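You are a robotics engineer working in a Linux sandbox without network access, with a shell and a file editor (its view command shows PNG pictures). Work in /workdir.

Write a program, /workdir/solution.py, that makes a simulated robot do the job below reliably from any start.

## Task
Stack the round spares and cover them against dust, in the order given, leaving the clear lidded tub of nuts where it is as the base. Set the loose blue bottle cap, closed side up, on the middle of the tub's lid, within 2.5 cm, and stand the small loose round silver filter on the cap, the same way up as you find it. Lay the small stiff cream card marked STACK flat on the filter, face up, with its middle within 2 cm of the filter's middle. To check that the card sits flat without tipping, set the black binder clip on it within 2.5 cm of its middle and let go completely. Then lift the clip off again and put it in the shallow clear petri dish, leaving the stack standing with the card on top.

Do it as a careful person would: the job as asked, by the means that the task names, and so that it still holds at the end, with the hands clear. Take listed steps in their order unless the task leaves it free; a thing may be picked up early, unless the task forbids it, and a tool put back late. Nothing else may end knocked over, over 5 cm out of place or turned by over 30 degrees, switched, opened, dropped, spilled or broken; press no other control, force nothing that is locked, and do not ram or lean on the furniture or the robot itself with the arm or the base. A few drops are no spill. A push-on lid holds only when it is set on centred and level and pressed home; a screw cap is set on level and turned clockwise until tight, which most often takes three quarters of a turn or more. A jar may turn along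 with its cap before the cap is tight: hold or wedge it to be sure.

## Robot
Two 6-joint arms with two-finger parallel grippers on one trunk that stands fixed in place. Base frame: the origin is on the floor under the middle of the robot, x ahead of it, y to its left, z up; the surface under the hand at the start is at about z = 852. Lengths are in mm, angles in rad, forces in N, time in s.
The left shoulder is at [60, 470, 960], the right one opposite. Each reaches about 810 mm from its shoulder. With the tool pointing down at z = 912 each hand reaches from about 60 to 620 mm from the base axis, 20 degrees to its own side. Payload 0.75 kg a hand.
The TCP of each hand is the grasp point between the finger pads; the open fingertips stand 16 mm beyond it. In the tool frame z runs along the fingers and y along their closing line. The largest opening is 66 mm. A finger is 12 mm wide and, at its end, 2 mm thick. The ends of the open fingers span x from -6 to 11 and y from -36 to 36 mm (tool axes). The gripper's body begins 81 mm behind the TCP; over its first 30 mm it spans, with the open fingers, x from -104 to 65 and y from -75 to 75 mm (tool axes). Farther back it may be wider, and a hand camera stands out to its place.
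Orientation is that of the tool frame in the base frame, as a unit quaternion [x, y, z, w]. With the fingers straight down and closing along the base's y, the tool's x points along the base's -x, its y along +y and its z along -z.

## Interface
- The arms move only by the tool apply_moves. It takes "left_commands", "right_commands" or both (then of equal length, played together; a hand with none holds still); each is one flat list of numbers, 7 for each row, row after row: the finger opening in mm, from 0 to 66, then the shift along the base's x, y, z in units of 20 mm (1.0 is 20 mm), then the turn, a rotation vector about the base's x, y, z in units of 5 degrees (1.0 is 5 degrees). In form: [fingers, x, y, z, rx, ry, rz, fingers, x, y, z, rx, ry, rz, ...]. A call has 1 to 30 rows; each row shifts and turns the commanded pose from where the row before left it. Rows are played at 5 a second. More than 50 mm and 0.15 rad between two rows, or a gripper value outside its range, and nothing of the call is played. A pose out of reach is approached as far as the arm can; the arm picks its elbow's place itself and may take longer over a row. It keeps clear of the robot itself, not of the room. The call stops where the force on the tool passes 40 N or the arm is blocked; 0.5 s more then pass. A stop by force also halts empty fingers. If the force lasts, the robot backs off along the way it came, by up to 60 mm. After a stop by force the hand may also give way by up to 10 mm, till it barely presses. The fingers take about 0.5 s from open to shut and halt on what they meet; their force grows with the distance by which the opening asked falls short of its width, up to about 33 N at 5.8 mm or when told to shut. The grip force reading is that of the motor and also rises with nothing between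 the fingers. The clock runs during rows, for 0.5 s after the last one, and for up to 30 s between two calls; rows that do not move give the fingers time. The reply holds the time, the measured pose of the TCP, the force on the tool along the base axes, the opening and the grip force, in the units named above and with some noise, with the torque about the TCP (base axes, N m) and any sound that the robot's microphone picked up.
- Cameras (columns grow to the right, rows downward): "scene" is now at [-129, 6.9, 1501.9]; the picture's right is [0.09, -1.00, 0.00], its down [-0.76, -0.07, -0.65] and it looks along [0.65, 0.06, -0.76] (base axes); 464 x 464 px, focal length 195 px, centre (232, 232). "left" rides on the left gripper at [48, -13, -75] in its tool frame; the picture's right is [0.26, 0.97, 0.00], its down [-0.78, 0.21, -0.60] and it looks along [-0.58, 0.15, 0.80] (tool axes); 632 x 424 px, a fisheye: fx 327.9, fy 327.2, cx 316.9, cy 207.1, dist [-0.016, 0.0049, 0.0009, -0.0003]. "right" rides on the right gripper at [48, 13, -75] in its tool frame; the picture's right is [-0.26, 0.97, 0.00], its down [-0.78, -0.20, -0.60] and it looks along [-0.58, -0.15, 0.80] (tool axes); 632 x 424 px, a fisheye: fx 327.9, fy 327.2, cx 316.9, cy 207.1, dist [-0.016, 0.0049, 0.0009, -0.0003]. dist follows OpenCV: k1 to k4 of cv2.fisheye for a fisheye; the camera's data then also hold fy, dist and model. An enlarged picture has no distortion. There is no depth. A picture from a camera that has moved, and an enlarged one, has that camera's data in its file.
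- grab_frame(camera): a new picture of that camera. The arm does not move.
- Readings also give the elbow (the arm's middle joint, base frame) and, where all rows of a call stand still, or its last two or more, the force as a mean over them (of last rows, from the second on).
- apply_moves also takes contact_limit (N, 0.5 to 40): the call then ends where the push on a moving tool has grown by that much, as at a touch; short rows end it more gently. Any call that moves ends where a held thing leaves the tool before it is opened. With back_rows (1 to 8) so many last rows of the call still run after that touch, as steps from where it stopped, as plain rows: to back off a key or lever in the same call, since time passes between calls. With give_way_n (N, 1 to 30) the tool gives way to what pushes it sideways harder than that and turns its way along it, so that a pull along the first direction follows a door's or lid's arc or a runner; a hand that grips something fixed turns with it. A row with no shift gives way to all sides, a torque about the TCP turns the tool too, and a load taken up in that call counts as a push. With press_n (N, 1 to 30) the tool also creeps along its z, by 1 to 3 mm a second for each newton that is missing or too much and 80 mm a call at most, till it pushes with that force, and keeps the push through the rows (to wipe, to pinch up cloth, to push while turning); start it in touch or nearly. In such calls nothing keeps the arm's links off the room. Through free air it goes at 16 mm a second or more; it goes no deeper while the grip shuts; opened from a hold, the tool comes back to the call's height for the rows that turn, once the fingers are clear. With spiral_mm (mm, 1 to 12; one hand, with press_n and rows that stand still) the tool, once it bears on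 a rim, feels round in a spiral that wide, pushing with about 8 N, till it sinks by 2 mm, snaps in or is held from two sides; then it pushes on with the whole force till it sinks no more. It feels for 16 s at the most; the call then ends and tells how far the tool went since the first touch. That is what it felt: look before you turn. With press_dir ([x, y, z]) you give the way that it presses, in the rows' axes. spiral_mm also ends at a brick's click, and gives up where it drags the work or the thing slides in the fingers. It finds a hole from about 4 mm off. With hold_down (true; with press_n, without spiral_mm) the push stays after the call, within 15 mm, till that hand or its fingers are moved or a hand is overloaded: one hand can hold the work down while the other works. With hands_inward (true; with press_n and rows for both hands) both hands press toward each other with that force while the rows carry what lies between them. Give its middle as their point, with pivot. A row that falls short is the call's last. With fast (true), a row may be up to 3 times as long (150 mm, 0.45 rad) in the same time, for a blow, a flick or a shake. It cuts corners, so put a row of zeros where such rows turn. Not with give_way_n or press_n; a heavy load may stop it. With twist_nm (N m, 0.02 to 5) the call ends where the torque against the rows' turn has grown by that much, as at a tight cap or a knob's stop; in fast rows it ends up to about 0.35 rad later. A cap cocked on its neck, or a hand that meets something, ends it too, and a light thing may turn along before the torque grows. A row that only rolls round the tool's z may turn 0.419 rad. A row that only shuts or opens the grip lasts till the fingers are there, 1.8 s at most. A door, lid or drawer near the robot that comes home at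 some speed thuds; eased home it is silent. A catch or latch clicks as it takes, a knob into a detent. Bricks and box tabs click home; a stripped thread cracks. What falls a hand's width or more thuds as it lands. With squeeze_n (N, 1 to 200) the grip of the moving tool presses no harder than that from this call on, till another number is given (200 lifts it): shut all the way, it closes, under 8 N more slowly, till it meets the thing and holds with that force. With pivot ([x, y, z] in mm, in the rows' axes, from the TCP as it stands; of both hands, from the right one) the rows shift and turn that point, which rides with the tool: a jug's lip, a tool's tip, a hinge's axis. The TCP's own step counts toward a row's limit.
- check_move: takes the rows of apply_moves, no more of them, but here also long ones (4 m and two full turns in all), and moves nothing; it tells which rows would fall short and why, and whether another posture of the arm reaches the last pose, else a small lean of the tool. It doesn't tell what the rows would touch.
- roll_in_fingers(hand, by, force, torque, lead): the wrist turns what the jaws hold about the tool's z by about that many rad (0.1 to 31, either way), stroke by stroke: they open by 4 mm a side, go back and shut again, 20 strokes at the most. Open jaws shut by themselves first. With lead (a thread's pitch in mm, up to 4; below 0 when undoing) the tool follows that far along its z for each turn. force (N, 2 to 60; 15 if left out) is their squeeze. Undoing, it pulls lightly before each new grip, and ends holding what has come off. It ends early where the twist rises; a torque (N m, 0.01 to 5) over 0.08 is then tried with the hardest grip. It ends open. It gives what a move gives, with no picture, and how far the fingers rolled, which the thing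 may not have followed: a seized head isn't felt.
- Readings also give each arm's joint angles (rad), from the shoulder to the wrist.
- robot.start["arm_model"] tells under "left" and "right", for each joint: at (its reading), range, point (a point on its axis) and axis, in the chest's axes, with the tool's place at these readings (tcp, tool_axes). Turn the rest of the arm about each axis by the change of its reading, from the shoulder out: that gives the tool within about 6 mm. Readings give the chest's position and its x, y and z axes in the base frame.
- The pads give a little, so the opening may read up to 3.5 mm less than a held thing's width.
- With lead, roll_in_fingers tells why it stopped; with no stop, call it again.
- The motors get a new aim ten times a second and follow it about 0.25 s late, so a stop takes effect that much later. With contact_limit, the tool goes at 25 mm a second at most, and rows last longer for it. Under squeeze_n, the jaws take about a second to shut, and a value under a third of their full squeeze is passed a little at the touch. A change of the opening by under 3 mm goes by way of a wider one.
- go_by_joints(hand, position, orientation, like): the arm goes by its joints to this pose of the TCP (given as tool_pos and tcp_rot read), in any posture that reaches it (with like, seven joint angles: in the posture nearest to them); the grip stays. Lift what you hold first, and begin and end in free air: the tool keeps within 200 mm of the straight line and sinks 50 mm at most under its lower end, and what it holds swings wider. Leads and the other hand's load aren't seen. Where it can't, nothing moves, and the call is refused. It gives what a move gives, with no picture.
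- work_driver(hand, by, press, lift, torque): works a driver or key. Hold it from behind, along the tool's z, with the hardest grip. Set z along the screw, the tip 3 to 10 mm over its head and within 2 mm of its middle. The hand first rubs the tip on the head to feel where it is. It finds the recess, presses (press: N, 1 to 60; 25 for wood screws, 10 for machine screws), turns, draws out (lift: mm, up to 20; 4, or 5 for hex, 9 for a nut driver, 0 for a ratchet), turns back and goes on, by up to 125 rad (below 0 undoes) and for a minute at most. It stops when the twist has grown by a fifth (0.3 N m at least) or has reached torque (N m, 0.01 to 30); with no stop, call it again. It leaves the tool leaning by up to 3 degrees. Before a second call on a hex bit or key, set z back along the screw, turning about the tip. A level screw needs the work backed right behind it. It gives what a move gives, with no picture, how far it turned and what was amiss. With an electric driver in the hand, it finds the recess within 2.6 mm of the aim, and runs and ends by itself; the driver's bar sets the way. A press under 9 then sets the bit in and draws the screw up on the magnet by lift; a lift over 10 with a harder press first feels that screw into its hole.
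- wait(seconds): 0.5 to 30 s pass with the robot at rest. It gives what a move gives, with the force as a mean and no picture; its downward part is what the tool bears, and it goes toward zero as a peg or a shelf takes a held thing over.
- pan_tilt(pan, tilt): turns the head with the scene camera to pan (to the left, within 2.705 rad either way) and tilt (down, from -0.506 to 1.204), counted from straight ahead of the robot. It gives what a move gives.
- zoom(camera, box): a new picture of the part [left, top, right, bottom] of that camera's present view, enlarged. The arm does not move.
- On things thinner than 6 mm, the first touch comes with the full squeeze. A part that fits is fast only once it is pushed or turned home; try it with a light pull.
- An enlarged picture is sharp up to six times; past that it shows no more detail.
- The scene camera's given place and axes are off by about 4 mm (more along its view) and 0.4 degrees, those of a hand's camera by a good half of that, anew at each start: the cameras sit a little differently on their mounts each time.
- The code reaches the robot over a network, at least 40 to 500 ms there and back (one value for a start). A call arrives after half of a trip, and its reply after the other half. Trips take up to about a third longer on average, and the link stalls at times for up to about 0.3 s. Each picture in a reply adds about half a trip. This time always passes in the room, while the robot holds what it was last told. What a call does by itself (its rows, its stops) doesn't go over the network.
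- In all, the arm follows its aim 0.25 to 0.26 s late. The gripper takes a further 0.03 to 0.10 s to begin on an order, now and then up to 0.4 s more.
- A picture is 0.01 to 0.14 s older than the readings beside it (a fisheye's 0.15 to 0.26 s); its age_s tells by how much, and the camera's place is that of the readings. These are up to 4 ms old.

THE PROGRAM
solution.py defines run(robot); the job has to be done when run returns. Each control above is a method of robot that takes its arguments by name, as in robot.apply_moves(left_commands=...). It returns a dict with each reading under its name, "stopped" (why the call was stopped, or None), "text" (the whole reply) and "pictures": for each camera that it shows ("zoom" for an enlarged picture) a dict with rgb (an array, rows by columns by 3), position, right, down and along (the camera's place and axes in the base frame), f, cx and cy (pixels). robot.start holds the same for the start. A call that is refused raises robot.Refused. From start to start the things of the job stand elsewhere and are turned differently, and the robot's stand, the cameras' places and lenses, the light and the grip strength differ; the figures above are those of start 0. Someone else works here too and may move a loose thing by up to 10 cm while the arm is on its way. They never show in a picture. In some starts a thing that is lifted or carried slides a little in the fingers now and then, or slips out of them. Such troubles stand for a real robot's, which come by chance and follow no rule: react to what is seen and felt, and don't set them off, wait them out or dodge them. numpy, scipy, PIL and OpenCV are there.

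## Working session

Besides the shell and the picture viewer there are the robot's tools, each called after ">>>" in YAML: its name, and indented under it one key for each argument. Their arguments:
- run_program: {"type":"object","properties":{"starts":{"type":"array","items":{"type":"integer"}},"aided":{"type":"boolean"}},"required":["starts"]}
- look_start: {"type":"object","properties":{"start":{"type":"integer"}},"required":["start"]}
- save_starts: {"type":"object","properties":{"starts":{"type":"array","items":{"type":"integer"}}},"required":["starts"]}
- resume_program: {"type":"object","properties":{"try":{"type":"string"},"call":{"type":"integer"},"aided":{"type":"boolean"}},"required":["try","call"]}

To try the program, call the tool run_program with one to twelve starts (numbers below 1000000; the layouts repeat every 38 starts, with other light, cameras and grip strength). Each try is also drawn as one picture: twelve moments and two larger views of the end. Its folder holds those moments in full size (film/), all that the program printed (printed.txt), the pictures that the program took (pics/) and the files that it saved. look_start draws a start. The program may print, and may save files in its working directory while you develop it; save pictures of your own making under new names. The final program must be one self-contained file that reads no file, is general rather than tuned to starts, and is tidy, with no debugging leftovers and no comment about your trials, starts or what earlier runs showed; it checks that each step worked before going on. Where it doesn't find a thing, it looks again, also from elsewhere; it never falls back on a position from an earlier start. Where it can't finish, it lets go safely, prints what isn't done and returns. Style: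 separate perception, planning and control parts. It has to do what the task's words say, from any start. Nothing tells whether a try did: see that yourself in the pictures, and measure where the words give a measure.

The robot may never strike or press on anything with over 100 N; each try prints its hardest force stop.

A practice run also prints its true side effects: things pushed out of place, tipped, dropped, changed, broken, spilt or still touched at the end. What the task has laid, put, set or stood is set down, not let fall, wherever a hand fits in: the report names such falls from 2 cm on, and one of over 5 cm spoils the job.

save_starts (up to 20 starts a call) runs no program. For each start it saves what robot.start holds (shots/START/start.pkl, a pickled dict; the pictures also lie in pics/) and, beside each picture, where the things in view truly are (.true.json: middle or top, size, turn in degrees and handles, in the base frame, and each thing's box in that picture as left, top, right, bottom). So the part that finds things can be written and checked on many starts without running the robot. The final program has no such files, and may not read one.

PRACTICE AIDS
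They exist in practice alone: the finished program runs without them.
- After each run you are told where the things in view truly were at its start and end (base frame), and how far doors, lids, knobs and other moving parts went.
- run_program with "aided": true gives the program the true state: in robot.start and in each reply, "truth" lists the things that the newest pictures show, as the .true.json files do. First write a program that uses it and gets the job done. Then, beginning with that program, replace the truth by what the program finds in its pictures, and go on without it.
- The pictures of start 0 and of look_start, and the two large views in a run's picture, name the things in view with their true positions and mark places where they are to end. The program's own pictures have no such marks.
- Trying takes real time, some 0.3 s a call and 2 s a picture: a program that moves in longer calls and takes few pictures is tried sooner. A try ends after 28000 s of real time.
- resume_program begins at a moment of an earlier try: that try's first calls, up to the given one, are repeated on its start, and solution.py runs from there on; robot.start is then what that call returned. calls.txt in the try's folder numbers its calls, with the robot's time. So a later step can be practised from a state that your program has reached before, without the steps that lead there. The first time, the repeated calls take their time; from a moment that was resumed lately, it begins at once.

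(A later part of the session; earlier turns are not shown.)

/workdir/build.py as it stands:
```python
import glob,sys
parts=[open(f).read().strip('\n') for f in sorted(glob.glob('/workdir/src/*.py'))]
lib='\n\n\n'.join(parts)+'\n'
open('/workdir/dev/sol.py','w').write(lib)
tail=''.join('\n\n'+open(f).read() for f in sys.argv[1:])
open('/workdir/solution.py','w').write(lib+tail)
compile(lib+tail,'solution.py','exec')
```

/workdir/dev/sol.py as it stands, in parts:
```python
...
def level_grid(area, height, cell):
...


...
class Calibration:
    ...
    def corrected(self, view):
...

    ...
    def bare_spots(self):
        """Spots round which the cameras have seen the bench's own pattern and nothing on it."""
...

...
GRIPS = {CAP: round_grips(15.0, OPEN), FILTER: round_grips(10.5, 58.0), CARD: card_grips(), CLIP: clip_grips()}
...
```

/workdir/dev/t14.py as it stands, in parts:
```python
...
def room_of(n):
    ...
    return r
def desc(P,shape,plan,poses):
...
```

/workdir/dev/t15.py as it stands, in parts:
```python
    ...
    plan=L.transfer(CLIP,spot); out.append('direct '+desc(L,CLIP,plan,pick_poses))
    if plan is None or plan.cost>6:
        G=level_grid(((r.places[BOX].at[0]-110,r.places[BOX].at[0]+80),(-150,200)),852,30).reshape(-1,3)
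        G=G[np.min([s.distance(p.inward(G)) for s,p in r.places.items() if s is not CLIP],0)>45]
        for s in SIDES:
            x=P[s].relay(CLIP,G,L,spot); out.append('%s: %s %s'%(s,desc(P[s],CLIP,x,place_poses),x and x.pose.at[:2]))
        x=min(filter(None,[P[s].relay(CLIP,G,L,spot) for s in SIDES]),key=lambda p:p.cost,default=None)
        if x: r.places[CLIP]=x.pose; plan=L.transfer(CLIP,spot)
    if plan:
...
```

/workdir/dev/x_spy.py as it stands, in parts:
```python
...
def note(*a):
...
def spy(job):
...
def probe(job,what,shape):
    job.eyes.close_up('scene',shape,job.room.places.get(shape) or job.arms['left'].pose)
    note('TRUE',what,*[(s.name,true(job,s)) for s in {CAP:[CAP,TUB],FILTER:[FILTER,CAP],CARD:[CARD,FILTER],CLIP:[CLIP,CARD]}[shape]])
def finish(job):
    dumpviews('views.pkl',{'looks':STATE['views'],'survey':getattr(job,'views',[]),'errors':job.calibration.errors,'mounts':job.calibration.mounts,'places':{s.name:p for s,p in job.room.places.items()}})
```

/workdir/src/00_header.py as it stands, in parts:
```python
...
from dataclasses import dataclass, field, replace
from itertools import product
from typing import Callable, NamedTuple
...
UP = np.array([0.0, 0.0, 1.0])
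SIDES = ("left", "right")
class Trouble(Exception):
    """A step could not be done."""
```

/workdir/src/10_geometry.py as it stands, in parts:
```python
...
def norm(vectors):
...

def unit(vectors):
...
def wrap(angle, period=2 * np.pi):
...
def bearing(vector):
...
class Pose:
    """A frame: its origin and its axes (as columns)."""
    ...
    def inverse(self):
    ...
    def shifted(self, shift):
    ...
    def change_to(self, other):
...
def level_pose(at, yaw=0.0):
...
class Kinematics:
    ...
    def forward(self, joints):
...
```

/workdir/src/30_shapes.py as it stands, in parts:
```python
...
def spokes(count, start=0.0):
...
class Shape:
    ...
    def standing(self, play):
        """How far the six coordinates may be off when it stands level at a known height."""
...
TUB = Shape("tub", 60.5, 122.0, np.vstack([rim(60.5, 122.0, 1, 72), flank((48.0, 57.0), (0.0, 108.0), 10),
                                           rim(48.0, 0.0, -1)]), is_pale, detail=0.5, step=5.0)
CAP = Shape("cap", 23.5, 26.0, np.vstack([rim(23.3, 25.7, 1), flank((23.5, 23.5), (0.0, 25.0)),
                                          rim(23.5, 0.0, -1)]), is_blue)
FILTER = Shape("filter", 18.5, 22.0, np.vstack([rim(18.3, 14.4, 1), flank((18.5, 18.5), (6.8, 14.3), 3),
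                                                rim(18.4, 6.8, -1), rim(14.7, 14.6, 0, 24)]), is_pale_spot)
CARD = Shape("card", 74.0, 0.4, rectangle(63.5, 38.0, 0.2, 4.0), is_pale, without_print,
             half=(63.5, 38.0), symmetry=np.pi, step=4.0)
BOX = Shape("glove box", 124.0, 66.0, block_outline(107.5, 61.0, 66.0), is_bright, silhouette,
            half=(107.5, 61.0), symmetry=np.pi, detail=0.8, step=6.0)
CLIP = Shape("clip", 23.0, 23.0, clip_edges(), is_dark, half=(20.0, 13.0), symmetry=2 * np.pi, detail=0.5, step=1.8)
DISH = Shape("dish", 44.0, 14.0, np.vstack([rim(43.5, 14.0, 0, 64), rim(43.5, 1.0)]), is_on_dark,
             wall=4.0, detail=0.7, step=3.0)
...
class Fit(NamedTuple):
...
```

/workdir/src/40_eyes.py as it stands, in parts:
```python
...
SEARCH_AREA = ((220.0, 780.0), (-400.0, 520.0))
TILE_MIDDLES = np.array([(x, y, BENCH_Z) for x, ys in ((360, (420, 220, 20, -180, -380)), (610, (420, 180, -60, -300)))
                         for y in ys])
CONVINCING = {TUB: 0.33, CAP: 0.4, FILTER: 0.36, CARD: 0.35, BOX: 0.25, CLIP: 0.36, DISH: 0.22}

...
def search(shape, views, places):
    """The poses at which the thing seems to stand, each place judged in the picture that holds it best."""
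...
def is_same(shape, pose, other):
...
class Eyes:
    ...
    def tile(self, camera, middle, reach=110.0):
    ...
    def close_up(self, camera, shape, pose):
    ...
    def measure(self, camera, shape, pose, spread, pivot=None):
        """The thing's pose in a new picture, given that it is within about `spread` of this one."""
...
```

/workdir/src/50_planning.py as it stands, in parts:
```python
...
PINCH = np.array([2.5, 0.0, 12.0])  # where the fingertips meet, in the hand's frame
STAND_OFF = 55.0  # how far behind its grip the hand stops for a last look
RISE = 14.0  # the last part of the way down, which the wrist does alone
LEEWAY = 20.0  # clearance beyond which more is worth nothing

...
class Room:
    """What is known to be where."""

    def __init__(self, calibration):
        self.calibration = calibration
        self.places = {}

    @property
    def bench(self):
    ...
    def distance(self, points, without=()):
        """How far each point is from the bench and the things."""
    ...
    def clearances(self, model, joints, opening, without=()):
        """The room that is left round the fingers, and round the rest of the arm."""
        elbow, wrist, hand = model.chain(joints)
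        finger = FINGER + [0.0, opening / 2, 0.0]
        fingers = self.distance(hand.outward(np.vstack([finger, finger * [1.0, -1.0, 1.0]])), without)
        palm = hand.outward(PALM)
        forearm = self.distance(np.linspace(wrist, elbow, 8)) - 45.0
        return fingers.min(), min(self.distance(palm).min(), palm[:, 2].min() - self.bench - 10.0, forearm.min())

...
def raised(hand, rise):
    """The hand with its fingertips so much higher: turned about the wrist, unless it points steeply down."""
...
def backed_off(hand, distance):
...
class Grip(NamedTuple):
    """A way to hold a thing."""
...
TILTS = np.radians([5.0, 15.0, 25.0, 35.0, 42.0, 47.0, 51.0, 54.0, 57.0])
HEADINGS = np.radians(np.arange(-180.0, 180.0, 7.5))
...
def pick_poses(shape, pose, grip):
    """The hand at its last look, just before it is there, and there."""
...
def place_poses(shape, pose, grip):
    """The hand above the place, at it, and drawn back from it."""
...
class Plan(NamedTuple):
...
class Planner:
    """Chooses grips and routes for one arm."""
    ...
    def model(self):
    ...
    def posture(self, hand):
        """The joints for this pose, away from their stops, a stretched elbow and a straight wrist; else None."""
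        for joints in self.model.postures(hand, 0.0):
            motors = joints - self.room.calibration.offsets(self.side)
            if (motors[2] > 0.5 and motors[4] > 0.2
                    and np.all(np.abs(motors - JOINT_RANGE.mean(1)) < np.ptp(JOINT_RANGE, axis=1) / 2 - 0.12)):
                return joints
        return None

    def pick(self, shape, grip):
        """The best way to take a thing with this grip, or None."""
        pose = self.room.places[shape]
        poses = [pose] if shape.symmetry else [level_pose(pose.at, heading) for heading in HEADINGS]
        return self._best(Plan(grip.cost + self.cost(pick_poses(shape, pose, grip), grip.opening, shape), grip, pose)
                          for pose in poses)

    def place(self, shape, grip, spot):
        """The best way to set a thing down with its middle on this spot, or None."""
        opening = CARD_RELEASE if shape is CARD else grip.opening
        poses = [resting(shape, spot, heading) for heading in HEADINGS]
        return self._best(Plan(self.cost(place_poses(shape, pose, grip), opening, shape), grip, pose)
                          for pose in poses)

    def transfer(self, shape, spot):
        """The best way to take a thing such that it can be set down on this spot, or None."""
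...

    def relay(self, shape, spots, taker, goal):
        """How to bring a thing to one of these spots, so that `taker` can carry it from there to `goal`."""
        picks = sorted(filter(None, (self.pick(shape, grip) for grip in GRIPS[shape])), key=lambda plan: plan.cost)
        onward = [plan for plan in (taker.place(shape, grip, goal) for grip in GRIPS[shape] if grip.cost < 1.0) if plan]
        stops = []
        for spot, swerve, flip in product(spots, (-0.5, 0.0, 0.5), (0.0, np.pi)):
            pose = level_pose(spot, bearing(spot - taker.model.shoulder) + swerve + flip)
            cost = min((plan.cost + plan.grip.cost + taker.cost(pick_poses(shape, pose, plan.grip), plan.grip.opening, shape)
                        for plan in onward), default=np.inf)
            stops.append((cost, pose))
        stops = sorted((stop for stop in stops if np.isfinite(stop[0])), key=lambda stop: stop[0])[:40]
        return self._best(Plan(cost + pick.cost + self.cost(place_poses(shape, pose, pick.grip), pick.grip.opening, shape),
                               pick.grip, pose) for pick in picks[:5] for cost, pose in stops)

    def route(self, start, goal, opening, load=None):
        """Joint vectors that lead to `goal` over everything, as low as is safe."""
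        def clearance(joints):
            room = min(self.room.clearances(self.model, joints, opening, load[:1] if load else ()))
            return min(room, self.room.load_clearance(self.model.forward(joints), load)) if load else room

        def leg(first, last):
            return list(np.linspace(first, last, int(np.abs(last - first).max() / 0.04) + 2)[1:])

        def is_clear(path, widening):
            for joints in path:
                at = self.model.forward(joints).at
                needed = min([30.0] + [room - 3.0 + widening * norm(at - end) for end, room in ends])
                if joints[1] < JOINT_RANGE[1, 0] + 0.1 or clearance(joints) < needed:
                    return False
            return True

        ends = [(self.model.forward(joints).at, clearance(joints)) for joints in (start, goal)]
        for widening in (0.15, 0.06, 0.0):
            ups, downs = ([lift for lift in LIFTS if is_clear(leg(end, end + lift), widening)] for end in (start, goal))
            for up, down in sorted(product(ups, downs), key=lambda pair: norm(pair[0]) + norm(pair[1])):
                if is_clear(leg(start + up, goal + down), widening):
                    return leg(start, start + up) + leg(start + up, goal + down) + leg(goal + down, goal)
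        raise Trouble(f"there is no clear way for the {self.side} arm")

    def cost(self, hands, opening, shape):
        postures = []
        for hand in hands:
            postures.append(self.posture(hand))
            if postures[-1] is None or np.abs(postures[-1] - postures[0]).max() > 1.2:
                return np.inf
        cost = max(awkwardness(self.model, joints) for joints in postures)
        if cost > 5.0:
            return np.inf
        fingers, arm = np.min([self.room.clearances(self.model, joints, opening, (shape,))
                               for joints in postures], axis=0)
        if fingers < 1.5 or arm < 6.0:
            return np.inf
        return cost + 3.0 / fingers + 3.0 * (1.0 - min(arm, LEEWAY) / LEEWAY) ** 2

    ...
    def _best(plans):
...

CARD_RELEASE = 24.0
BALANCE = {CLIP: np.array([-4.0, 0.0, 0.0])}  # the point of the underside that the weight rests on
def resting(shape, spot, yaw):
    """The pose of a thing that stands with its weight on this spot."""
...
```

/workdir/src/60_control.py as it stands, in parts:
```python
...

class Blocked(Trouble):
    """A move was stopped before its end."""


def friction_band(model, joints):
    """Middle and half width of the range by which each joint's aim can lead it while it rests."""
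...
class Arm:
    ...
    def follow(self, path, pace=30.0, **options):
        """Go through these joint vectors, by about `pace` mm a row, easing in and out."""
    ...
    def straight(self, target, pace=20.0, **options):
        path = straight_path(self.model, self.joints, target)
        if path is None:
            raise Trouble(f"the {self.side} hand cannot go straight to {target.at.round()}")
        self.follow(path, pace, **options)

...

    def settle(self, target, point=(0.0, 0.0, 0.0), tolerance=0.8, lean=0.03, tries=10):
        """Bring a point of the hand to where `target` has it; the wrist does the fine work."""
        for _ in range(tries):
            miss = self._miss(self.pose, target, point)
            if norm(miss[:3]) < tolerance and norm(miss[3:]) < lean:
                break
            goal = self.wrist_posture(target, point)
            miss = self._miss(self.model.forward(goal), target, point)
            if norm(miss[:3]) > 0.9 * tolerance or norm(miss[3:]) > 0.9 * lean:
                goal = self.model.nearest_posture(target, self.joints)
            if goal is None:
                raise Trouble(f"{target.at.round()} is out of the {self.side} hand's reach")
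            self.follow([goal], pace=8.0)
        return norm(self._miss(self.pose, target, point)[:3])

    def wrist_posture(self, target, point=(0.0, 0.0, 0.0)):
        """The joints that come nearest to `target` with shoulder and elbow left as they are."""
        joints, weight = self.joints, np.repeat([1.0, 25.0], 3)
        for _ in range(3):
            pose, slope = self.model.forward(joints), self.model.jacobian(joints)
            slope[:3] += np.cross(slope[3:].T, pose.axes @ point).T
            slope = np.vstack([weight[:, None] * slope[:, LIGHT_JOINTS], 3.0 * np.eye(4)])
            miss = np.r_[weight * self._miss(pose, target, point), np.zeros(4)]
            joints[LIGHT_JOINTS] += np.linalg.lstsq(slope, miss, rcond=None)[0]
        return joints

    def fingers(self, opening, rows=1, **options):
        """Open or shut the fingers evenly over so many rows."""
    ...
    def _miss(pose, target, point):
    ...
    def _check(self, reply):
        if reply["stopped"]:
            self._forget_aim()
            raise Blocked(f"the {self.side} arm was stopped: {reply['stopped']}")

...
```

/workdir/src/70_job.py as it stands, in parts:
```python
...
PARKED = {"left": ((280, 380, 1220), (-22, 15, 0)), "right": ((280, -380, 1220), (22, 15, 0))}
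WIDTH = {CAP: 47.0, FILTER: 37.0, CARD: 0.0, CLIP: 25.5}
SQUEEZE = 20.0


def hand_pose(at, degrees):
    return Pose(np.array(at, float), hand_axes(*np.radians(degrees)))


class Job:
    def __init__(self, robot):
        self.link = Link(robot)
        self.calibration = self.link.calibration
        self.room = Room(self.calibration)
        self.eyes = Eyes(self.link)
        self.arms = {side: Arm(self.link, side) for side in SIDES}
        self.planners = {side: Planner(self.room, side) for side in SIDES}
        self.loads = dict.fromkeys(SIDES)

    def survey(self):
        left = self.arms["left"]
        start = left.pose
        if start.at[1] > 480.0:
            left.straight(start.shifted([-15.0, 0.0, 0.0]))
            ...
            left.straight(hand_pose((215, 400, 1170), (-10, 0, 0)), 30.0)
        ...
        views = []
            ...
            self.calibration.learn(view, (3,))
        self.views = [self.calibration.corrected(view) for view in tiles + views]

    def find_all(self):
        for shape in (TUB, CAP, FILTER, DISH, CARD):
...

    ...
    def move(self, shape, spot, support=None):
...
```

```bash
cd /workdir && python3 - <<'E'
p='src/40_eyes.py'; s=open(p).read()
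s=s.replace("CONVINCING = {TUB: 0.33, CAP: 0.4, FILTER: 0.36, CARD: 0.35, BOX: 0.25, CLIP: 0.36, DISH: 0.22}",
"CONVINCING = {TUB: 0.42, CAP: 0.38, FILTER: 0.42, CARD: 0.5, BOX: 0.2, CLIP: 0.36, DISH: 0.32}  # in a search\nPRESENT = 0.25  # the least quality of a fit that bears out a thing's expected place")
open(p,'w').write(s)

p='src/50_planning.py'; s=open(p).read()
s=s.replace('''STAND_OFF =''','''TIP = np.array([8.0, 0.0, 16.0])  # the corner of the shut fingertips that is lowest when they slant
STAND_OFF =''')
s=s.replace('''    def relay(self''','''    def drag(self, start, end):
        """The best pose of the shut fingers to press on `start` and slide to `end`, or None."""
        hands = [Pose(start - axes @ TIP, axes) for axes in starmap(hand_axes, product(HEADINGS, TILTS[4:7]))]
        plan = self._best(Plan(self.cost([raised(hand, rise).shifted(shift) for rise in (30.0, 4.0)
                                          for shift in (0.0, end - start)], 0.0, CARD), None, hand) for hand in hands)
        return plan and plan.pose

    def relay(self''')
s=s.replace('''CARD_RELEASE = 24.0''','''def jutting_poses(card, box, overhang=26.0):
    """The card slid straight to each side of the box, till its nearest edge juts out."""
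    for outward in spokes(4):
        direction = box.axes @ outward
        reach = np.min(CARD.half / np.maximum(np.abs(direction @ card.axes)[:2], 1e-6))
        shift = np.abs(outward[:2]) @ BOX.half + min(overhang, 0.5 * reach) - reach - box.inward(card.at) @ outward
        yield card.shifted(shift * direction)


CARD_RELEASE = 24.0''')
open(p,'w').write(s)
p='src/00_header.py'; s=open(p).read()
s=s.replace("import product","import product, starmap")
s+='''

class Mishap(Trouble):
    """Something went wrong that another attempt may mend."""
'''
open(p,'w').write(s)

p='src/60_control.py'; s=open(p).read()
s=s.replace('''class Blocked(Trouble):
    """A move was stopped before its end."""


''','').replace('raise Blocked(','raise Mishap(')
s=s.replace('raise Trouble(f"the {self.side} hand cannot go','raise Mishap(f"the {self.side} hand cannot go').replace('raise Trouble(f"{target.at.round()} is out','raise Mishap(f"{target.at.round()} is out')
s=s.replace('''    def wrist_posture(self''','''    def ease(self, target, point):
        """The last few millimetres, in one slow move: by the light joints alone where they can do it."""
        goal = self.wrist_posture(target, point)
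        if abs(self._miss(self.model.forward(goal), target, point)[2]) > 0.6:
            self.straight(target, 3.0)
        else:
            self.follow([goal], pace=4.0)

    def wrist_posture(self''')
s=s.replace("joints, weight = self.joints, np.repeat([1.0, 25.0], 3)","joints, weight = self.joints, np.array([1.0, 1.0, 3.0, 25.0, 25.0, 25.0])")
s=s.replace("tolerance=0.8, lean=0.03, tries=10","tolerance=1.5, lean=0.035, tries=7")
open(p,'w').write(s)

p='src/70_job.py'; s=open(p).read()
head=s[:s.index('    def find_all')]
head=head.replace('''        self.loads = dict.fromkeys(SIDES)
''','''        self.loads = dict.fromkeys(SIDES)
        self.doubts = []
        self.last_seen = {}
''').replace("self.views = [self.calibration.corrected(view) for view in tiles + views]","self.views = [self.calibration.corrected(view) for view in tiles]")
head=head.replace("SQUEEZE = 20.0","""SQUEEZE = 20.0
DISH_FLOOR = 4.0
STEPS = ((CAP, TUB), (FILTER, CAP), (CARD, FILTER), (CLIP, CARD), (CLIP, DISH))
ALLOWED_OFFSET = {TUB: 20.0, CAP: 8.0, FILTER: 12.0, CARD: 20.0, DISH: 25.0}
PRECISION = {CAP: 2.5, FILTER: 1.5, CARD: 1.2, CLIP: 1.2}
IN_HAND = np.array([2.5, 0.7, 2.5, 0.02, 0.06, 0.02])""")
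s=head+'''    # Finding

    def top_of(self, shape):
        return self.room.places[shape].at + (DISH_FLOOR if shape is DISH else shape.height) * UP

    def surfaces(self, shape):
        """The grids of places at which the thing could stand."""
        def round_about(middle, reach):
            places = level_grid([(value - reach, value + reach) for value in middle[:2]], middle[2], shape.step)
            return places[norm(places - middle) < reach]

        if shape is BOX:
            return [round_about(self.room.places[CARD].at * [1, 1, 0] + self.room.bench * UP, 120.0)]
        levels = [self.room.bench + rise for rise in ((BOX.height, 0.0) if shape is CARD else (0.0,))]
        holders = {CAP: (TUB,), FILTER: (TUB, CAP), CARD: (FILTER,), CLIP: (TUB, CARD, DISH, BOX)}.get(shape, ())
        return ([level_grid(SEARCH_AREA, level, shape.step).reshape(-1, 3) for level in levels]
                + [round_about(self.top_of(holder), holder.radius) for holder in holders
                   if holder in self.room.places and shape in self.last_seen])

    def viewpoints(self, shape):
        """Sets of pictures to search, from the handiest to those for which a hand has to move."""
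        hint = self.last_seen.get(shape)
        if shape is BOX:
            yield [self.eyes.tile("scene", self.room.places[CARD].at - BOX.height / 2 * UP, 210.0)]
        elif hint is None:
            yield self.views
        else:
            yield [self.eyes.tile("scene", hint, 150.0 + shape.radius)]
            yield [self.eyes.tile("scene", middle) for middle in TILE_MIDDLES]
        if hint is None:
            hint = self.room.places[BOX].at + [150.0, 0.0, 0.0] if BOX in self.room.places else TILE_MIDDLES.mean(0)
        for side, pose, middle in sorted(LOOKOUTS, key=lambda lookout: norm(lookout[2] - hint[:2])):
            self.travel(side, hand_pose(*pose))
            views = [self.eyes.tile(side, np.r_[middle, self.room.bench] + 75.0 * spoke, 100.0) for spoke in spokes(4, 0.5)]
            self.park(side)
            yield views

    def locate(self, shape):
        """Make sure of a thing's place; if it is not where it was, search for it."""
        known = self.room.places.pop(shape, None)
        if known:
            fit = self.eyes.measure("scene", shape, known, shape.standing(3.0))
            note('locate', shape.name, fit.quality, fit.pose.at - known.at)
            if self.belief(shape, fit) > 0.8 * CONVINCING[shape]:
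                return self.settle_on(shape, fit.pose)
            self.last_seen[shape] = known.at
        best = Fit(None, 0.0)
        for views in self.viewpoints(shape):
            fits = [Fit(fit.pose, self.belief(shape, fit))
                    for places in self.surfaces(shape) for fit in search(shape, views, places)]
            note('search', shape.name, views[0].camera, [(round(f.quality, 2), f.pose.at.round().tolist()) for f in sorted(fits, key=lambda f: -f.quality)[:3]])
            best = max([best, *fits], key=lambda fit: fit.quality)
            if best.quality > CONVINCING[shape]:
                break
        if best.quality < 0.75 * CONVINCING[shape]:
            raise Trouble(f"the {shape.name} cannot be found")
        return self.settle_on(shape, best.pose)

    def settle_on(self, shape, pose):
        self.room.places[shape], self.last_seen[shape] = pose, pose.at

    def belief(self, shape, fit):
        """A fit's quality, less a part for each time that a close look found nothing there."""
        return fit.quality - 0.15 * sum(other is shape and is_same(shape, fit.pose, pose) for other, pose in self.doubts)

    def look_closely(self, side, shape, pose):
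        """The thing's pose as the hand's own camera has it."""
        fit = self.eyes.measure(side, shape, pose, shape.standing(3.0) + [0.0, 0.0, 1.5, 0.0, 0.0, 0.0])
        note('close', shape.name, fit.quality, fit.pose.at - pose.at, np.degrees(wrap(fit.pose.yaw - pose.yaw)))
        if fit.quality > PRESENT:
            return fit.pose
        fit = self.eyes.measure("scene", shape, self.room.places[shape], shape.standing(1.5))
        note('close by scene', fit.quality)
        if shape is not CLIP and fit.quality > 0.8 * CONVINCING[shape]:
            return pose
        self.doubts.append((shape, pose))
        raise Mishap(f"the {shape.name} is not where it was")

    # Moving

    def travel(self, side, hand):
        arm, planner = self.arms[side], self.planners[side]
        goal = planner.posture(hand)
        if goal is None:
            raise Mishap(f"{hand.at.round()} is out of the {side} hand's reach")
        if np.abs(goal - arm.joints).max() > 0.06:
            arm.follow(planner.route(arm.joints, goal, arm.width, self.loads[side]), 32.0 if self.loads[side] else 44.0)

    def park(self, side):
        self.travel(side, hand_pose(*PARKED[side]))

    def take(self, side, shape, plan):
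        arm, grip, pose = self.arms[side], plan.grip, plan.pose
        if arm.opening != grip.opening:
            arm.fingers(grip.opening)
        self.travel(side, pick_poses(shape, pose, grip)[0])
        pose = self.look_closely(side, shape, pose)
        ready = pick_poses(shape, pose, grip)[1]
        arm.straight(ready, 14.0)
        note('settle', arm.settle(ready, PINCH))
        pose = self.look_closely(side, shape, pose)
        hand = pick_poses(shape, pose, grip)[2]
        arm.ease(hand, PINCH)
        note('eased', arm.pose.outward(PINCH) - hand.outward(PINCH))
        held = (pose @ grip.prising).inverse() @ arm.pose
        arm.fingers(0.0, 6 if shape is CARD else 1, squeeze_n=SQUEEZE)
        note('width', arm.width)
        if abs(arm.width - WIDTH[shape]) > 5.0:
            arm.fingers(grip.opening)
            arm.straight(pick_poses(shape, pose, grip)[0], 10.0)
            raise Mishap(f"the fingers did not close on the {shape.name}")
        del self.room.places[shape]
        self.loads[side] = (shape, held @ Pose(np.array([0.0, held.inward(grip.hand.at)[1], 0.0])))
        arm.ease(raised(arm.pose, 8.0), PINCH)
        arm.straight(backed_off(arm.pose, 20.0).shifted(20.0 * UP), 10.0)
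        self.check_load(side)

    def check_load(self, side, offset=0.0):
        """Make sure that the thing is still in the fingers, and see how it sits there."""
        arm, (shape, grip) = self.arms[side], self.loads[side]
        camera, hand = ("scene", arm.pose.shifted(-offset)) if shape is CARD else (side, arm.pose)
        pose = hand @ grip.inverse()
        self.last_seen[shape] = pose.at * [1.0, 1.0, 0.0] + self.room.bench * UP
        spread = IN_HAND if shape is not CARD else [3.0, 0.3, 3.0, 0.03, 0.06, 0.02]
        fit = self.eyes.measure(camera, shape, pose, spread, hand @ Pose(PINCH))
        ch = pose.change_to(fit.pose); note('held', shape.name, fit.quality, ch[:3], np.degrees(ch[3:] @ hand.axes), arm.width)
        if shape is CARD:
            self.eyes.close_up(side, shape, pose)
        if abs(arm.width - WIDTH[shape]) > 5.0 or (shape is CARD and fit.quality < PRESENT):
            self.loads[side] = None
            raise Mishap(f"the {shape.name} has slipped out of the fingers")
        if fit.quality > PRESENT:
            self.loads[side] = (shape, fit.pose.inverse() @ hand)

    def set_down(self, side, pose, opening, support=None):
        arm, (shape, grip) = self.arms[side], self.loads[side]
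        point, offset = BALANCE.get(shape, np.zeros(3)), np.zeros(3)
        self.travel(side, raised(pose @ grip, 30.0))
        for rise in (9.0, -0.7):
            if support:
                offset = self.look_closely(side, support, self.room.places[support]).at - self.room.places[support].at
            self.check_load(side, offset)
            grip = self.loads[side][1]
            target = raised(pose.shifted(offset) @ grip, rise)
            if rise > 0.0:
                note('settle', arm.settle(target, grip.inward(point), PRECISION[shape]))
        arm.ease(target, grip.inward(point))
        note('eased', arm.pose.outward(grip.inward(point)) - target.outward(grip.inward(point)))
        probe(self, 'down', shape)
        pose = level_pose(pose.at, (arm.pose @ grip.inverse()).yaw)
        arm.fingers(opening)
        self.loads[side] = None
        self.settle_on(shape, pose)
        arm.straight(place_poses(shape, arm.pose @ grip.inverse(), Grip(grip, opening))[2], 7.0)

    def slide_card(self, spot):
        """Draw the card with a fingertip till it juts out from the box far enough to be pinched."""
        card, options = self.room.places[CARD], []
        for goal in jutting_poses(card, self.room.places[BOX]):
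            self.room.places[CARD] = goal
            plan = self.planners["left"].transfer(CARD, spot)
            options += [(plan.cost + norm(goal.at - card.at) / 100.0, goal)] if plan else []
        self.room.places[CARD] = card
        for (_, goal), side in product(sorted(options, key=lambda option: option[0]), SIDES[::-1]):
            hand = self.planners[side].drag(self.top_of(CARD), goal.at + CARD.height * UP)
            if hand:
                break
        else:
            raise Trouble("the card lies where no finger gets under it")
        arm = self.arms[side]
        arm.fingers(0.0, squeeze_n=SQUEEZE)
        self.travel(side, raised(hand, 30.0))
        arm.settle(raised(hand, 9.0), TIP, 3.0)
        arm.ease(raised(hand, -5.0), TIP)
        note('pressed', arm.pose.outward(TIP) - hand.outward(TIP), goal.at - card.at)
        arm.straight(arm.pose.shifted(goal.at - card.at), 5.0)
        note('dragged', arm.pose.outward(TIP) - hand.outward(TIP))
        arm.ease(raised(arm.pose, 30.0), TIP)
        self.settle_on(CARD, goal)
        self.park(side)

    def relay(self, shape, spot):
        """Bring a thing that the left hand cannot use as it lies to a bare spot of the bench."""
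        spots = self.free_spots(shape)
        plans = {side: self.planners[side].relay(shape, spots, self.planners["left"], spot) for side in SIDES}
        side = min(SIDES, key=lambda side: plans[side].cost if plans[side] else np.inf)
        if plans[side] is None:
            raise Trouble(f"no hand can get at the {shape.name}")
        plan = plans[side]
        note('relay', side, plan.cost, plan.pose.at, len(spots))
        self.take(side, shape, self.planners[side].pick(shape, plan.grip))
        self.set_down(side, plan.pose, plan.grip.opening)
        self.park(side)

    def free_spots(self, shape):
        spots = self.calibration.bare_spots()
        return spots[self.room.distance(spots + 60.0 * UP, (shape,)) > 59.0] if False else spots[
            np.min([other.distance(pose.inward(spots)) for other, pose in self.room.places.items()
                    if other is not shape], axis=0) > shape.radius + 25.0]

    # The steps

    def spot_on(self, support):
        """Where a thing is to rest on this support."""
        if support is CARD:
            return self.top_of(FILTER) + CARD.height * UP
        if support is TUB:
            inward = (self.planners["left"].model.shoulder - self.top_of(TUB)) * [1.0, 1.0, 0.0]
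            return self.top_of(TUB) + unit(inward) * np.clip(norm(inward) - 690.0, 0.0, 12.0)
        return self.top_of(support)

    def rests_on(self, shape, support):
        offset = self.room.places[shape].at - self.top_of(support)
        return abs(offset[2]) < 4.5 and norm(offset[:2]) < ALLOWED_OFFSET[support]

    def bring(self, shape, support):
        planner = self.planners["left"]
        self.locate(support)
        spot = self.spot_on(support)
        if self.loads["left"] is None:
            if shape is CARD:
                self.locate(BOX)
            plan = planner.transfer(shape, spot)
            note('plan', shape.name, plan and plan.cost)
            if plan is None or plan.cost > 6.0:
                return self.slide_card(spot) if shape is CARD else self.relay(shape, spot)
            self.take("left", shape, plan)
            self.opening = CARD_RELEASE if shape is CARD else plan.grip.opening
        place = planner.place(shape, Grip(self.loads["left"][1], self.opening), spot)
        if place is None:
            raise Trouble(f"the {shape.name} cannot be brought to the {support.name} as it is held")
        self.set_down("left", place.pose, self.opening, support)
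        self.park("left")
        probe(self, 'parked', shape)

    def put(self, shape, support):
        for _ in range(7):
            try:
                if self.loads["left"] is None:
                    self.locate(shape)
                    if self.rests_on(shape, support):
                        return
                self.bring(shape, support)
            except Mishap as mishap:
                print(f"{mishap}; trying again")
                note('MISHAP', mishap); probe(self, 'mishap', shape)
                self.recover()
        raise Trouble(f"the {shape.name} would not stay on the {support.name}")

    def recover(self):
        for side, arm in self.arms.items():
            if self.loads[side]:
                try:
                    self.check_load(side)
                except Mishap:
                    pass
            self.park(side)

    def work(self):
        self.survey()
        for shape in (TUB, CAP, FILTER, DISH, CARD, BOX, CLIP):
            self.locate(shape)
        for shape, support in STEPS:
            self.put(shape, support)
            note('DONE', shape.name, support.name)
'''
s=s.replace("WIDTH = {","""LOOKOUTS = [("right", ((470, -270, 1100), (15, 5, 0)), np.array([580.0, -240.0])),
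            ("right", ((440, -80, 1100), (40, 10, 0)), np.array([540.0, 0.0])),
            ("right", ((290, -170, 1100), (40, 0, 0)), np.array([370.0, -100.0])),
            ("left", ((500, 230, 1110), (-25, 15, 0)), np.array([640.0, 170.0])),
            ("left", ((300, 170, 1100), (-45, 0, 0)), np.array([380.0, 100.0])),
            ("left", ((340, 370, 1100), (-15, 0, 0)), np.array([450.0, 340.0]))]
WIDTH = {""").replace("spots[self.room.distance(spots + 60.0 * UP, (shape,)) > 59.0] if False else spots[","spots[")
open(p,'w').write(s)
p='dev/x_spy.py'; s=open(p).read()
s=s.replace("job.eyes.close_up('scene',shape,job.room.places.get(shape) or job.arms['left'].pose)","if not job.link.truths: return\n    job.eyes.close_up('scene',shape,job.room.places.get(shape) or job.arms['left'].pose)")
s=s.replace("def finish(job):","def finish(job):\n    note('cpu',time.process_time())")
open(p,'w').write(s)
E
cat > dev/x4.py <<'E'
def run(robot):
    job=Job(robot); spy(job)
    try: job.work()
    except Trouble as t: print('TROUBLE',t); note('TROUBLE',t)
    finally: finish(job)
E
python3 build.py dev/x_spy.py dev/x4.py; cd dev; cat > t22.py <<'E'
from t14 import *
r=room_of(0); P={s:Planner(r,s) for s in SIDES}
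for side,pose,m in LOOKOUTS:
    h=hand_pose(*pose); print(side,P[side].posture(h))
r.places[CARD]=level_pose([442,-255,918],-np.pi/2); spot=r.places[TUB].at+170*UP; t0=time.time()
c=r.places[CARD]; print(P['left'].transfer(CARD,spot),time.time()-t0)
for g in jutting_poses(c,r.places[BOX]):
    r.places[CARD]=g; p=P['left'].transfer(CARD,spot); r.places[CARD]=c; h=P['right'].drag(c.at,g.at); print(g.at,p and p.cost,h and h.axes[:,2],time.time()-t0)
E
python3 t22.py; timeout 500 python3 t15.py 2 6 7 21 30 53 8 26 | cut -c1-200
```

```text
right [ 0.46  0.31  1.02 -0.02  1.73  0.2 ]
right None
right [ 0.92  0.07  1.35 -0.    1.72  0.22]
left [ 0.51  0.36  0.93 -0.02  1.59  0.07]
left [ 0.9   0.1   1.32 -0.    1.73  0.11]
left [ 0.34 -0.2   1.66 -0.    1.68  0.08]
None 0.26254820823669434
[ 442. -340.  918.] None [ 0.66 -0.09 -0.74] 0.6422629356384277
[ 462. -255.  918.] None [ 0.33  0.58 -0.74] 1.1184518337249756
[ 442. -200.  918.] 2.767134972222359 [ 0.67  0.   -0.74] 2.5221173763275146
[ 378. -255.  918.] 4.106758268958768 [ 0.67  0.   -0.74] 3.4845457077026367
2 14s 1.5 2.1 3.3 direct NONE left: NONE None right: NONE None
6 13s 1.5 2.4 4.7 direct NONE left: NONE None right: c8.0 t5 off40 [ 360. -150.] dish c2.9 t47 off2
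7 15s 1.2 2.0 4.7 direct NONE left: NONE None right: c8.4 t15 off38 [ 360. -120.] dish c2.5 t47 off-3
21 13s 1.7 2.7 2.7 direct NONE left: NONE None right: c11.4 t42 off-56 [490. -60.] dish c3.4 t47 off0
30 22s 1.5 2.0 2.7 direct NONE left: NONE None right: c8.0 t5 off-120 [430. -90.] dish c2.5 t42 off-17
53 8s 2.1 NONE 2.7 direct NONE left: NONE None right: NONE None
8 20s 1.4 1.9 3.4 direct NONE left: NONE None right: c6.3 t5 off31 [ 310. -150.] dish c2.4 t42 off9
26 4s 1.5 2.3 2.7 direct c5.5 t47 off25 dish c3.0 t47 off15
```

```bash
cd /workdir && python3 - <<'E'
p='src/50_planning.py'; s=open(p).read()
old=s[s.index('        stops = []\n'):s.index('    def route(self')]
s=s.replace(old,'''        spots, plans = spots[np.argsort(norm(spots - self.room.places[shape].at))], []
        for spot, swerve, flip in product(spots if picks and onward else [], (-0.5, 0.0, 0.5), (0.0, np.pi)):
            pose = level_pose(spot, bearing(spot - taker.model.shoulder) + swerve + flip)
            plan = self._best(Plan(pick.cost + self.place_cost(shape, pose, pick.grip), pick.grip, pose) for pick in picks[:4])
            cost = min(taker.pick_cost(shape, pose, other.grip) + other.cost for other in onward) if plan else np.inf
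            if cost < DEAR:
                plans.append(plan._replace(cost=plan.cost + cost))
            if len(plans) == 12:
                break
        return self._best(plans)

''')
s=s.replace('''Plan(grip.cost + self.cost(pick_poses(shape, pose, grip), grip.opening, shape), grip, pose)
                          for pose in poses)''','''Plan(self.pick_cost(shape, pose, grip), grip, pose) for pose in poses)''')
s=s.replace('''        opening = CARD_RELEASE if shape is CARD else grip.opening
        poses = [resting(shape, spot, heading) for heading in HEADINGS]
        return self._best(Plan(self.cost(place_poses(shape, pose, grip), opening, shape), grip, pose)
                          for pose in poses)''','''        poses = [resting(shape, spot, heading) for heading in HEADINGS]
        return self._best(Plan(self.place_cost(shape, pose, grip), grip, pose) for pose in poses)''')
s=s.replace('''    def cost(self, hands''','''    def pick_cost(self, shape, pose, grip):
        return grip.cost + self.cost(pick_poses(shape, pose, grip), grip.opening, shape)

    def place_cost(self, shape, pose, grip):
        return self.cost(place_poses(shape, pose, grip), CARD_RELEASE if shape is CARD else grip.opening, shape)

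    def cost(self, hands''')
s=s.replace("min(self.distance(palm).min(), palm[:, 2].min() - self.bench - 10.0, forearm.min())","min(self.distance(palm).min(), forearm.min())")
s=s.replace("LEEWAY = 20.0  # clearance beyond which more is worth nothing","LEEWAY = 30.0  # clearance beyond which more is worth nothing\nDEAR = 6.5  # the cost of a plan beyond which the thing is first brought to a better place")
s=s.replace("arm < 6.0","arm < 8.0").replace("3.0 * (1.0 - min(arm, LEEWAY)","4.0 * (1.0 - min(arm, LEEWAY)").replace("motors[2] > 0.5","motors[2] > 0.45")
open(p,'w').write(s)
p='src/70_job.py'; s=open(p).read()
s=s.replace("plan.cost > 6.0","plan.cost > DEAR").replace("((440, -80, 1100), (40, 10, 0))","((430, -90, 1100), (42, 18, 0))").replace("- 690.0, 0.0, 12.0","- 690.0, 0.0, 14.0")
open(p,'w').write(s)
p='dev/t15.py'; s=open(p).read()
s=s.replace("""        for s in SIDES:
            x=P[s].relay(CLIP,G,L,spot); out.append('%s: %s %s'%(s,desc(P[s],CLIP,x,place_poses),x and x.pose.at[:2]))
        x=min(filter(None,[P[s].relay(CLIP,G,L,spot) for s in SIDES]),key=lambda p:p.cost,default=None)""","""        X=[P[s].relay(CLIP,G,L,spot) for s in SIDES]
        for s,x in zip(SIDES,X): out.append('%s: %s %s'%(s[0],desc(P[s],CLIP,x,place_poses),x.pose.at[:2] if x else ''))
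        x=min(filter(None,X),key=lambda p:p.cost,default=None)""").replace("plan.cost>6","plan.cost>DEAR").replace("        if x: r.places[CLIP]=x.pose; plan=L.transfer(CLIP,spot)","        if x: r.places[CLIP]=x.pose; plan=L.transfer(CLIP,spot); out.append('then '+desc(L,CLIP,plan,pick_poses))")
open(p,'w').write(s)
E
python3 build.py dev/x_spy.py dev/x4.py; cd dev; python3 t15.py 0 1 2 3 4 5 6 7 8 9 10 11 12 13 14 16 17 18 > /tmp/a.txt & python3 t15.py 19 20 21 23 25 26 27 28 29 30 31 33 34 35 37 53 > /tmp/b.txt; wait; cat /tmp/a.txt /tmp/b.txt | sed 's/off-\?[0-9]*//g; s/l: NONE//; s/direct NONE//'
```

```text
0 4s 1.7 2.0 2.7 direct c3.2 t42  dish c2.5 t42 
1 3s 1.5 2.3 3.3 direct c4.2 t47  dish c2.8 t47 
2 4s 1.5 2.1 3.3    r: NONE 
3 4s 1.4 1.9 3.4 direct c3.4 t42  dish c2.4 t42 
4 4s 1.3 1.9 2.6 direct c3.4 t42  dish c2.4 t42 
5 5s 1.9 2.0 2.5 direct c3.4 t42  dish c2.5 t42 
6 3s 1.4 2.3 4.7    r: c8.2 t5  [480. -90.] then c3.7 t47  dish c2.8 t47 
7 4s 1.2 2.0 4.7    r: c8.8 t5  [ 480. -120.] then c3.5 t42  dish c2.4 t47 
8 5s 1.6 1.9 3.4    r: c6.7 t5  [ 460. -120.] then c3.2 t42  dish c2.4 t42 
9 5s 1.4 1.8 3.2 direct c7.2 t42  l: c11.4 t42  [420. -90.] r: c6.9 t5  [450. -90.] then c3.3 t42  dish c2.4 t42 
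10 5s 1.4 1.8 2.5    r: c6.8 t5  [380. -90.] then c3.1 t42  dish c2.6 t42 
11 4s 1.8 1.8 2.6 direct c3.5 t42  dish c2.4 t47 
12 5s 1.4 2.0 3.0 direct c8.4 t47  l: c12.5 t47  [ 350. -150.] r: c6.8 t5  [ 440. -120.] then c3.5 t35  dish c2.3 t42 
13 5s 1.4 1.8 2.8    r: c6.8 t5  [380. -90.] then c3.2 t42  dish c2.4 t47 
14 6s 1.5 1.9 2.5 direct c6.7 t42  l: c10.5 t42  [440. -90.] r: c6.4 t5  [440. -60.] then c3.1 t42  dish c2.4 t42 
16 5s 1.4 2.1 2.5    r: c7.5 t15  [440. -90.] then c3.6 t47  dish c2.6 t47 
17 3s 1.4 2.0 3.4 direct c3.9 t47  dish c2.5 t47 
18 5s 1.4 1.9 3.4 direct c8.2 t35  l: c11.9 t35  [460. -90.] r: c6.9 t15  [430. -90.] then c3.1 t42  dish c2.4 t42 
19 5s 1.5 2.2 2.7 direct c7.1 t47  l: c11.1 t42  [490. -90.] r: c8.0 t5  [460. -60.] then c3.6 t47  dish c2.7 t47 
20 6s 1.6 2.0 2.9    r: c8.2 t15  [440. -90.] then c3.3 t35  dish c2.3 t42 
21 4s 1.7 2.5 2.7    r: c11.1 t42  [490. -60.] then c4.1 t47  dish c3.3 t47 
23 5s 1.5 2.0 2.6 direct c3.3 t42  dish c2.4 t42 
25 6s 1.5 2.1 3.0    r: c7.1 t5  [460. -90.] then c3.3 t42  dish c2.9 t47 
26 3s 1.4 2.1 2.7 direct c5.3 t47  dish c2.9 t47 
27 4s 1.5 2.4 2.7 direct c7.4 t47  l: c11.7 t42  [460. -90.] r: c7.8 t15  [430. -90.] then c3.8 t47  dish c2.8 t47 
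28 4s 1.4 1.9 2.5 direct c3.0 t42  dish c2.4 t42 
29 5s 1.4 1.9 3.2    r: c7.1 t5  [460. -90.] then c3.5 t42  dish c2.4 t42 
30 6s 1.6 2.0 2.7    r: c8.3 t5  [430. -90.] then c3.1 t42  dish c2.5 t42 
31 6s 1.7 2.0 2.4    r: c7.6 t5  [430. -60.] then c3.1 t42  dish c2.5 t42 
33 5s 1.3 2.0 2.8    r: c9.2 t15  [480. -60.] then c3.7 t47  dish c2.5 t47 
34 4s 1.4 1.9 2.4 direct c4.2 t42  dish c2.3 t42 
35 5s 1.4 1.9 3.2    r: c6.6 t5  [ 410. -120.] then c3.2 t42  dish c2.4 t42 
37 5s 1.5 2.0 3.2 direct c4.6 t47  dish c2.5 t42 
53 4s 2.1 3.6 2.7    r: c8.8 t5  [460. -90.] then c5.2 t51  dish c4.2 t51 
```

```bash
cd /workdir/dev; python3 - <<'E'
from t14 import *
r=room_of(2); P={s:Planner(r,s) for s in SIDES}; L=P['left']; R=P['right']; spot=r.places[TUB].at+122*UP
for s in (CAP,FILTER,CARD):
    plan=L.transfer(s,spot); pl=L.place(s,plan.grip,spot); r.places[s]=pl.pose; spot=spot+s.height*UP
picks=sorted(filter(None,(R.pick(CLIP,g) for g in GRIPS[CLIP])),key=lambda p:p.cost); print([desc(R,CLIP,p,pick_poses) for p in picks])
print([desc(L,CLIP,L.place(CLIP,g,spot),place_poses) for g in GRIPS[CLIP] if g.cost<1])
del r.places[CARD]
picks=sorted(filter(None,(R.pick(CLIP,g) for g in GRIPS[CLIP])),key=lambda p:p.cost); print([desc(R,CLIP,p,pick_poses) for p in picks])
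E
```

```text
[]
['c1.2 t35 off-11', 'c1.5 t42 off19', 'c1.6 t47 off-26', 'c1.7 t51 off-26', 'c1.7 t54 off-26', 'c1.8 t57 off-26', 'c1.2 t35 off-11', 'c1.5 t42 off19', 'c1.6 t47 off-26', 'c1.7 t51 off-26', 'c1.7 t54 off-26', 'c1.8 t57 off-26']
['c6.3 t15 off88', 'c7.0 t5 off-71', 'c7.3 t15 off78', 'c7.3 t25 off88', 'c8.1 t25 off78']
```

```bash
cd /workdir && python3 - <<'E'
p='src/50_planning.py'; s=open(p).read()
s=s.replace('''    def __init__(self, calibration):
        self.calibration = calibration
        self.places = {}
''','''    def __init__(self, calibration, places=()):
        self.calibration = calibration
        self.places = dict(places)

    def supposing(self, shape, pose):
        return Room(self.calibration, {**self.places, shape: pose})
''')
open(p,'w').write(s)
p='src/70_job.py'; s=open(p).read()
s=s.replace('''    def relay(self, shape, spot):''','''    def relay(self, shape, spot, taker):''').replace('''relay(shape, spots, self.planners["left"], spot)''','''relay(shape, spots, taker, spot)''').replace("else self.relay(shape, spot)","else self.relay(shape, spot, planner)")
old=s[s.index('    def put(self'):s.index('    def recover')]
s=s.replace(old,'''    def put(self, shape, support):
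        """One attempt at a step; tells whether it is done."""
        if self.loads["left"] is None:
            self.locate(shape)
            if self.rests_on(shape, support):
                return True
        self.bring(shape, support)
        return False

    def ready_clip(self):
        """See to it that the clip can be picked up once the card is on the stack; tells whether it can."""
        self.locate(CLIP)
        taker = Planner(self.room.supposing(replace(CARD, half=None), Pose(self.top_of(FILTER))), "left")
        plan = taker.transfer(CLIP, self.spot_on(CARD))
        note('ready clip', plan and plan.cost)
        if plan and plan.cost < DEAR:
            return True
        self.relay(CLIP, self.spot_on(CARD), taker)
        return False

    def persist(self, attempt, *arguments):
        for _ in range(7):
            try:
                if attempt(*arguments):
                    return
            except Mishap as mishap:
                print(f"{mishap}; trying again")
                note('MISHAP', mishap); probe(self, 'mishap', arguments[0] if arguments else CLIP)
                self.recover()
        raise Trouble("too many attempts have failed")

''')
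s=s.replace('''            self.put(shape, support)
''','''            if shape is CARD:
                self.persist(self.ready_clip)
            self.persist(self.put, shape, support)
''')
open(p,'w').write(s)
E
python3 build.py dev/x_spy.py dev/x4.py; python3 -m pyflakes solution.py 2>/dev/null | head
```

```text
(no output)
```

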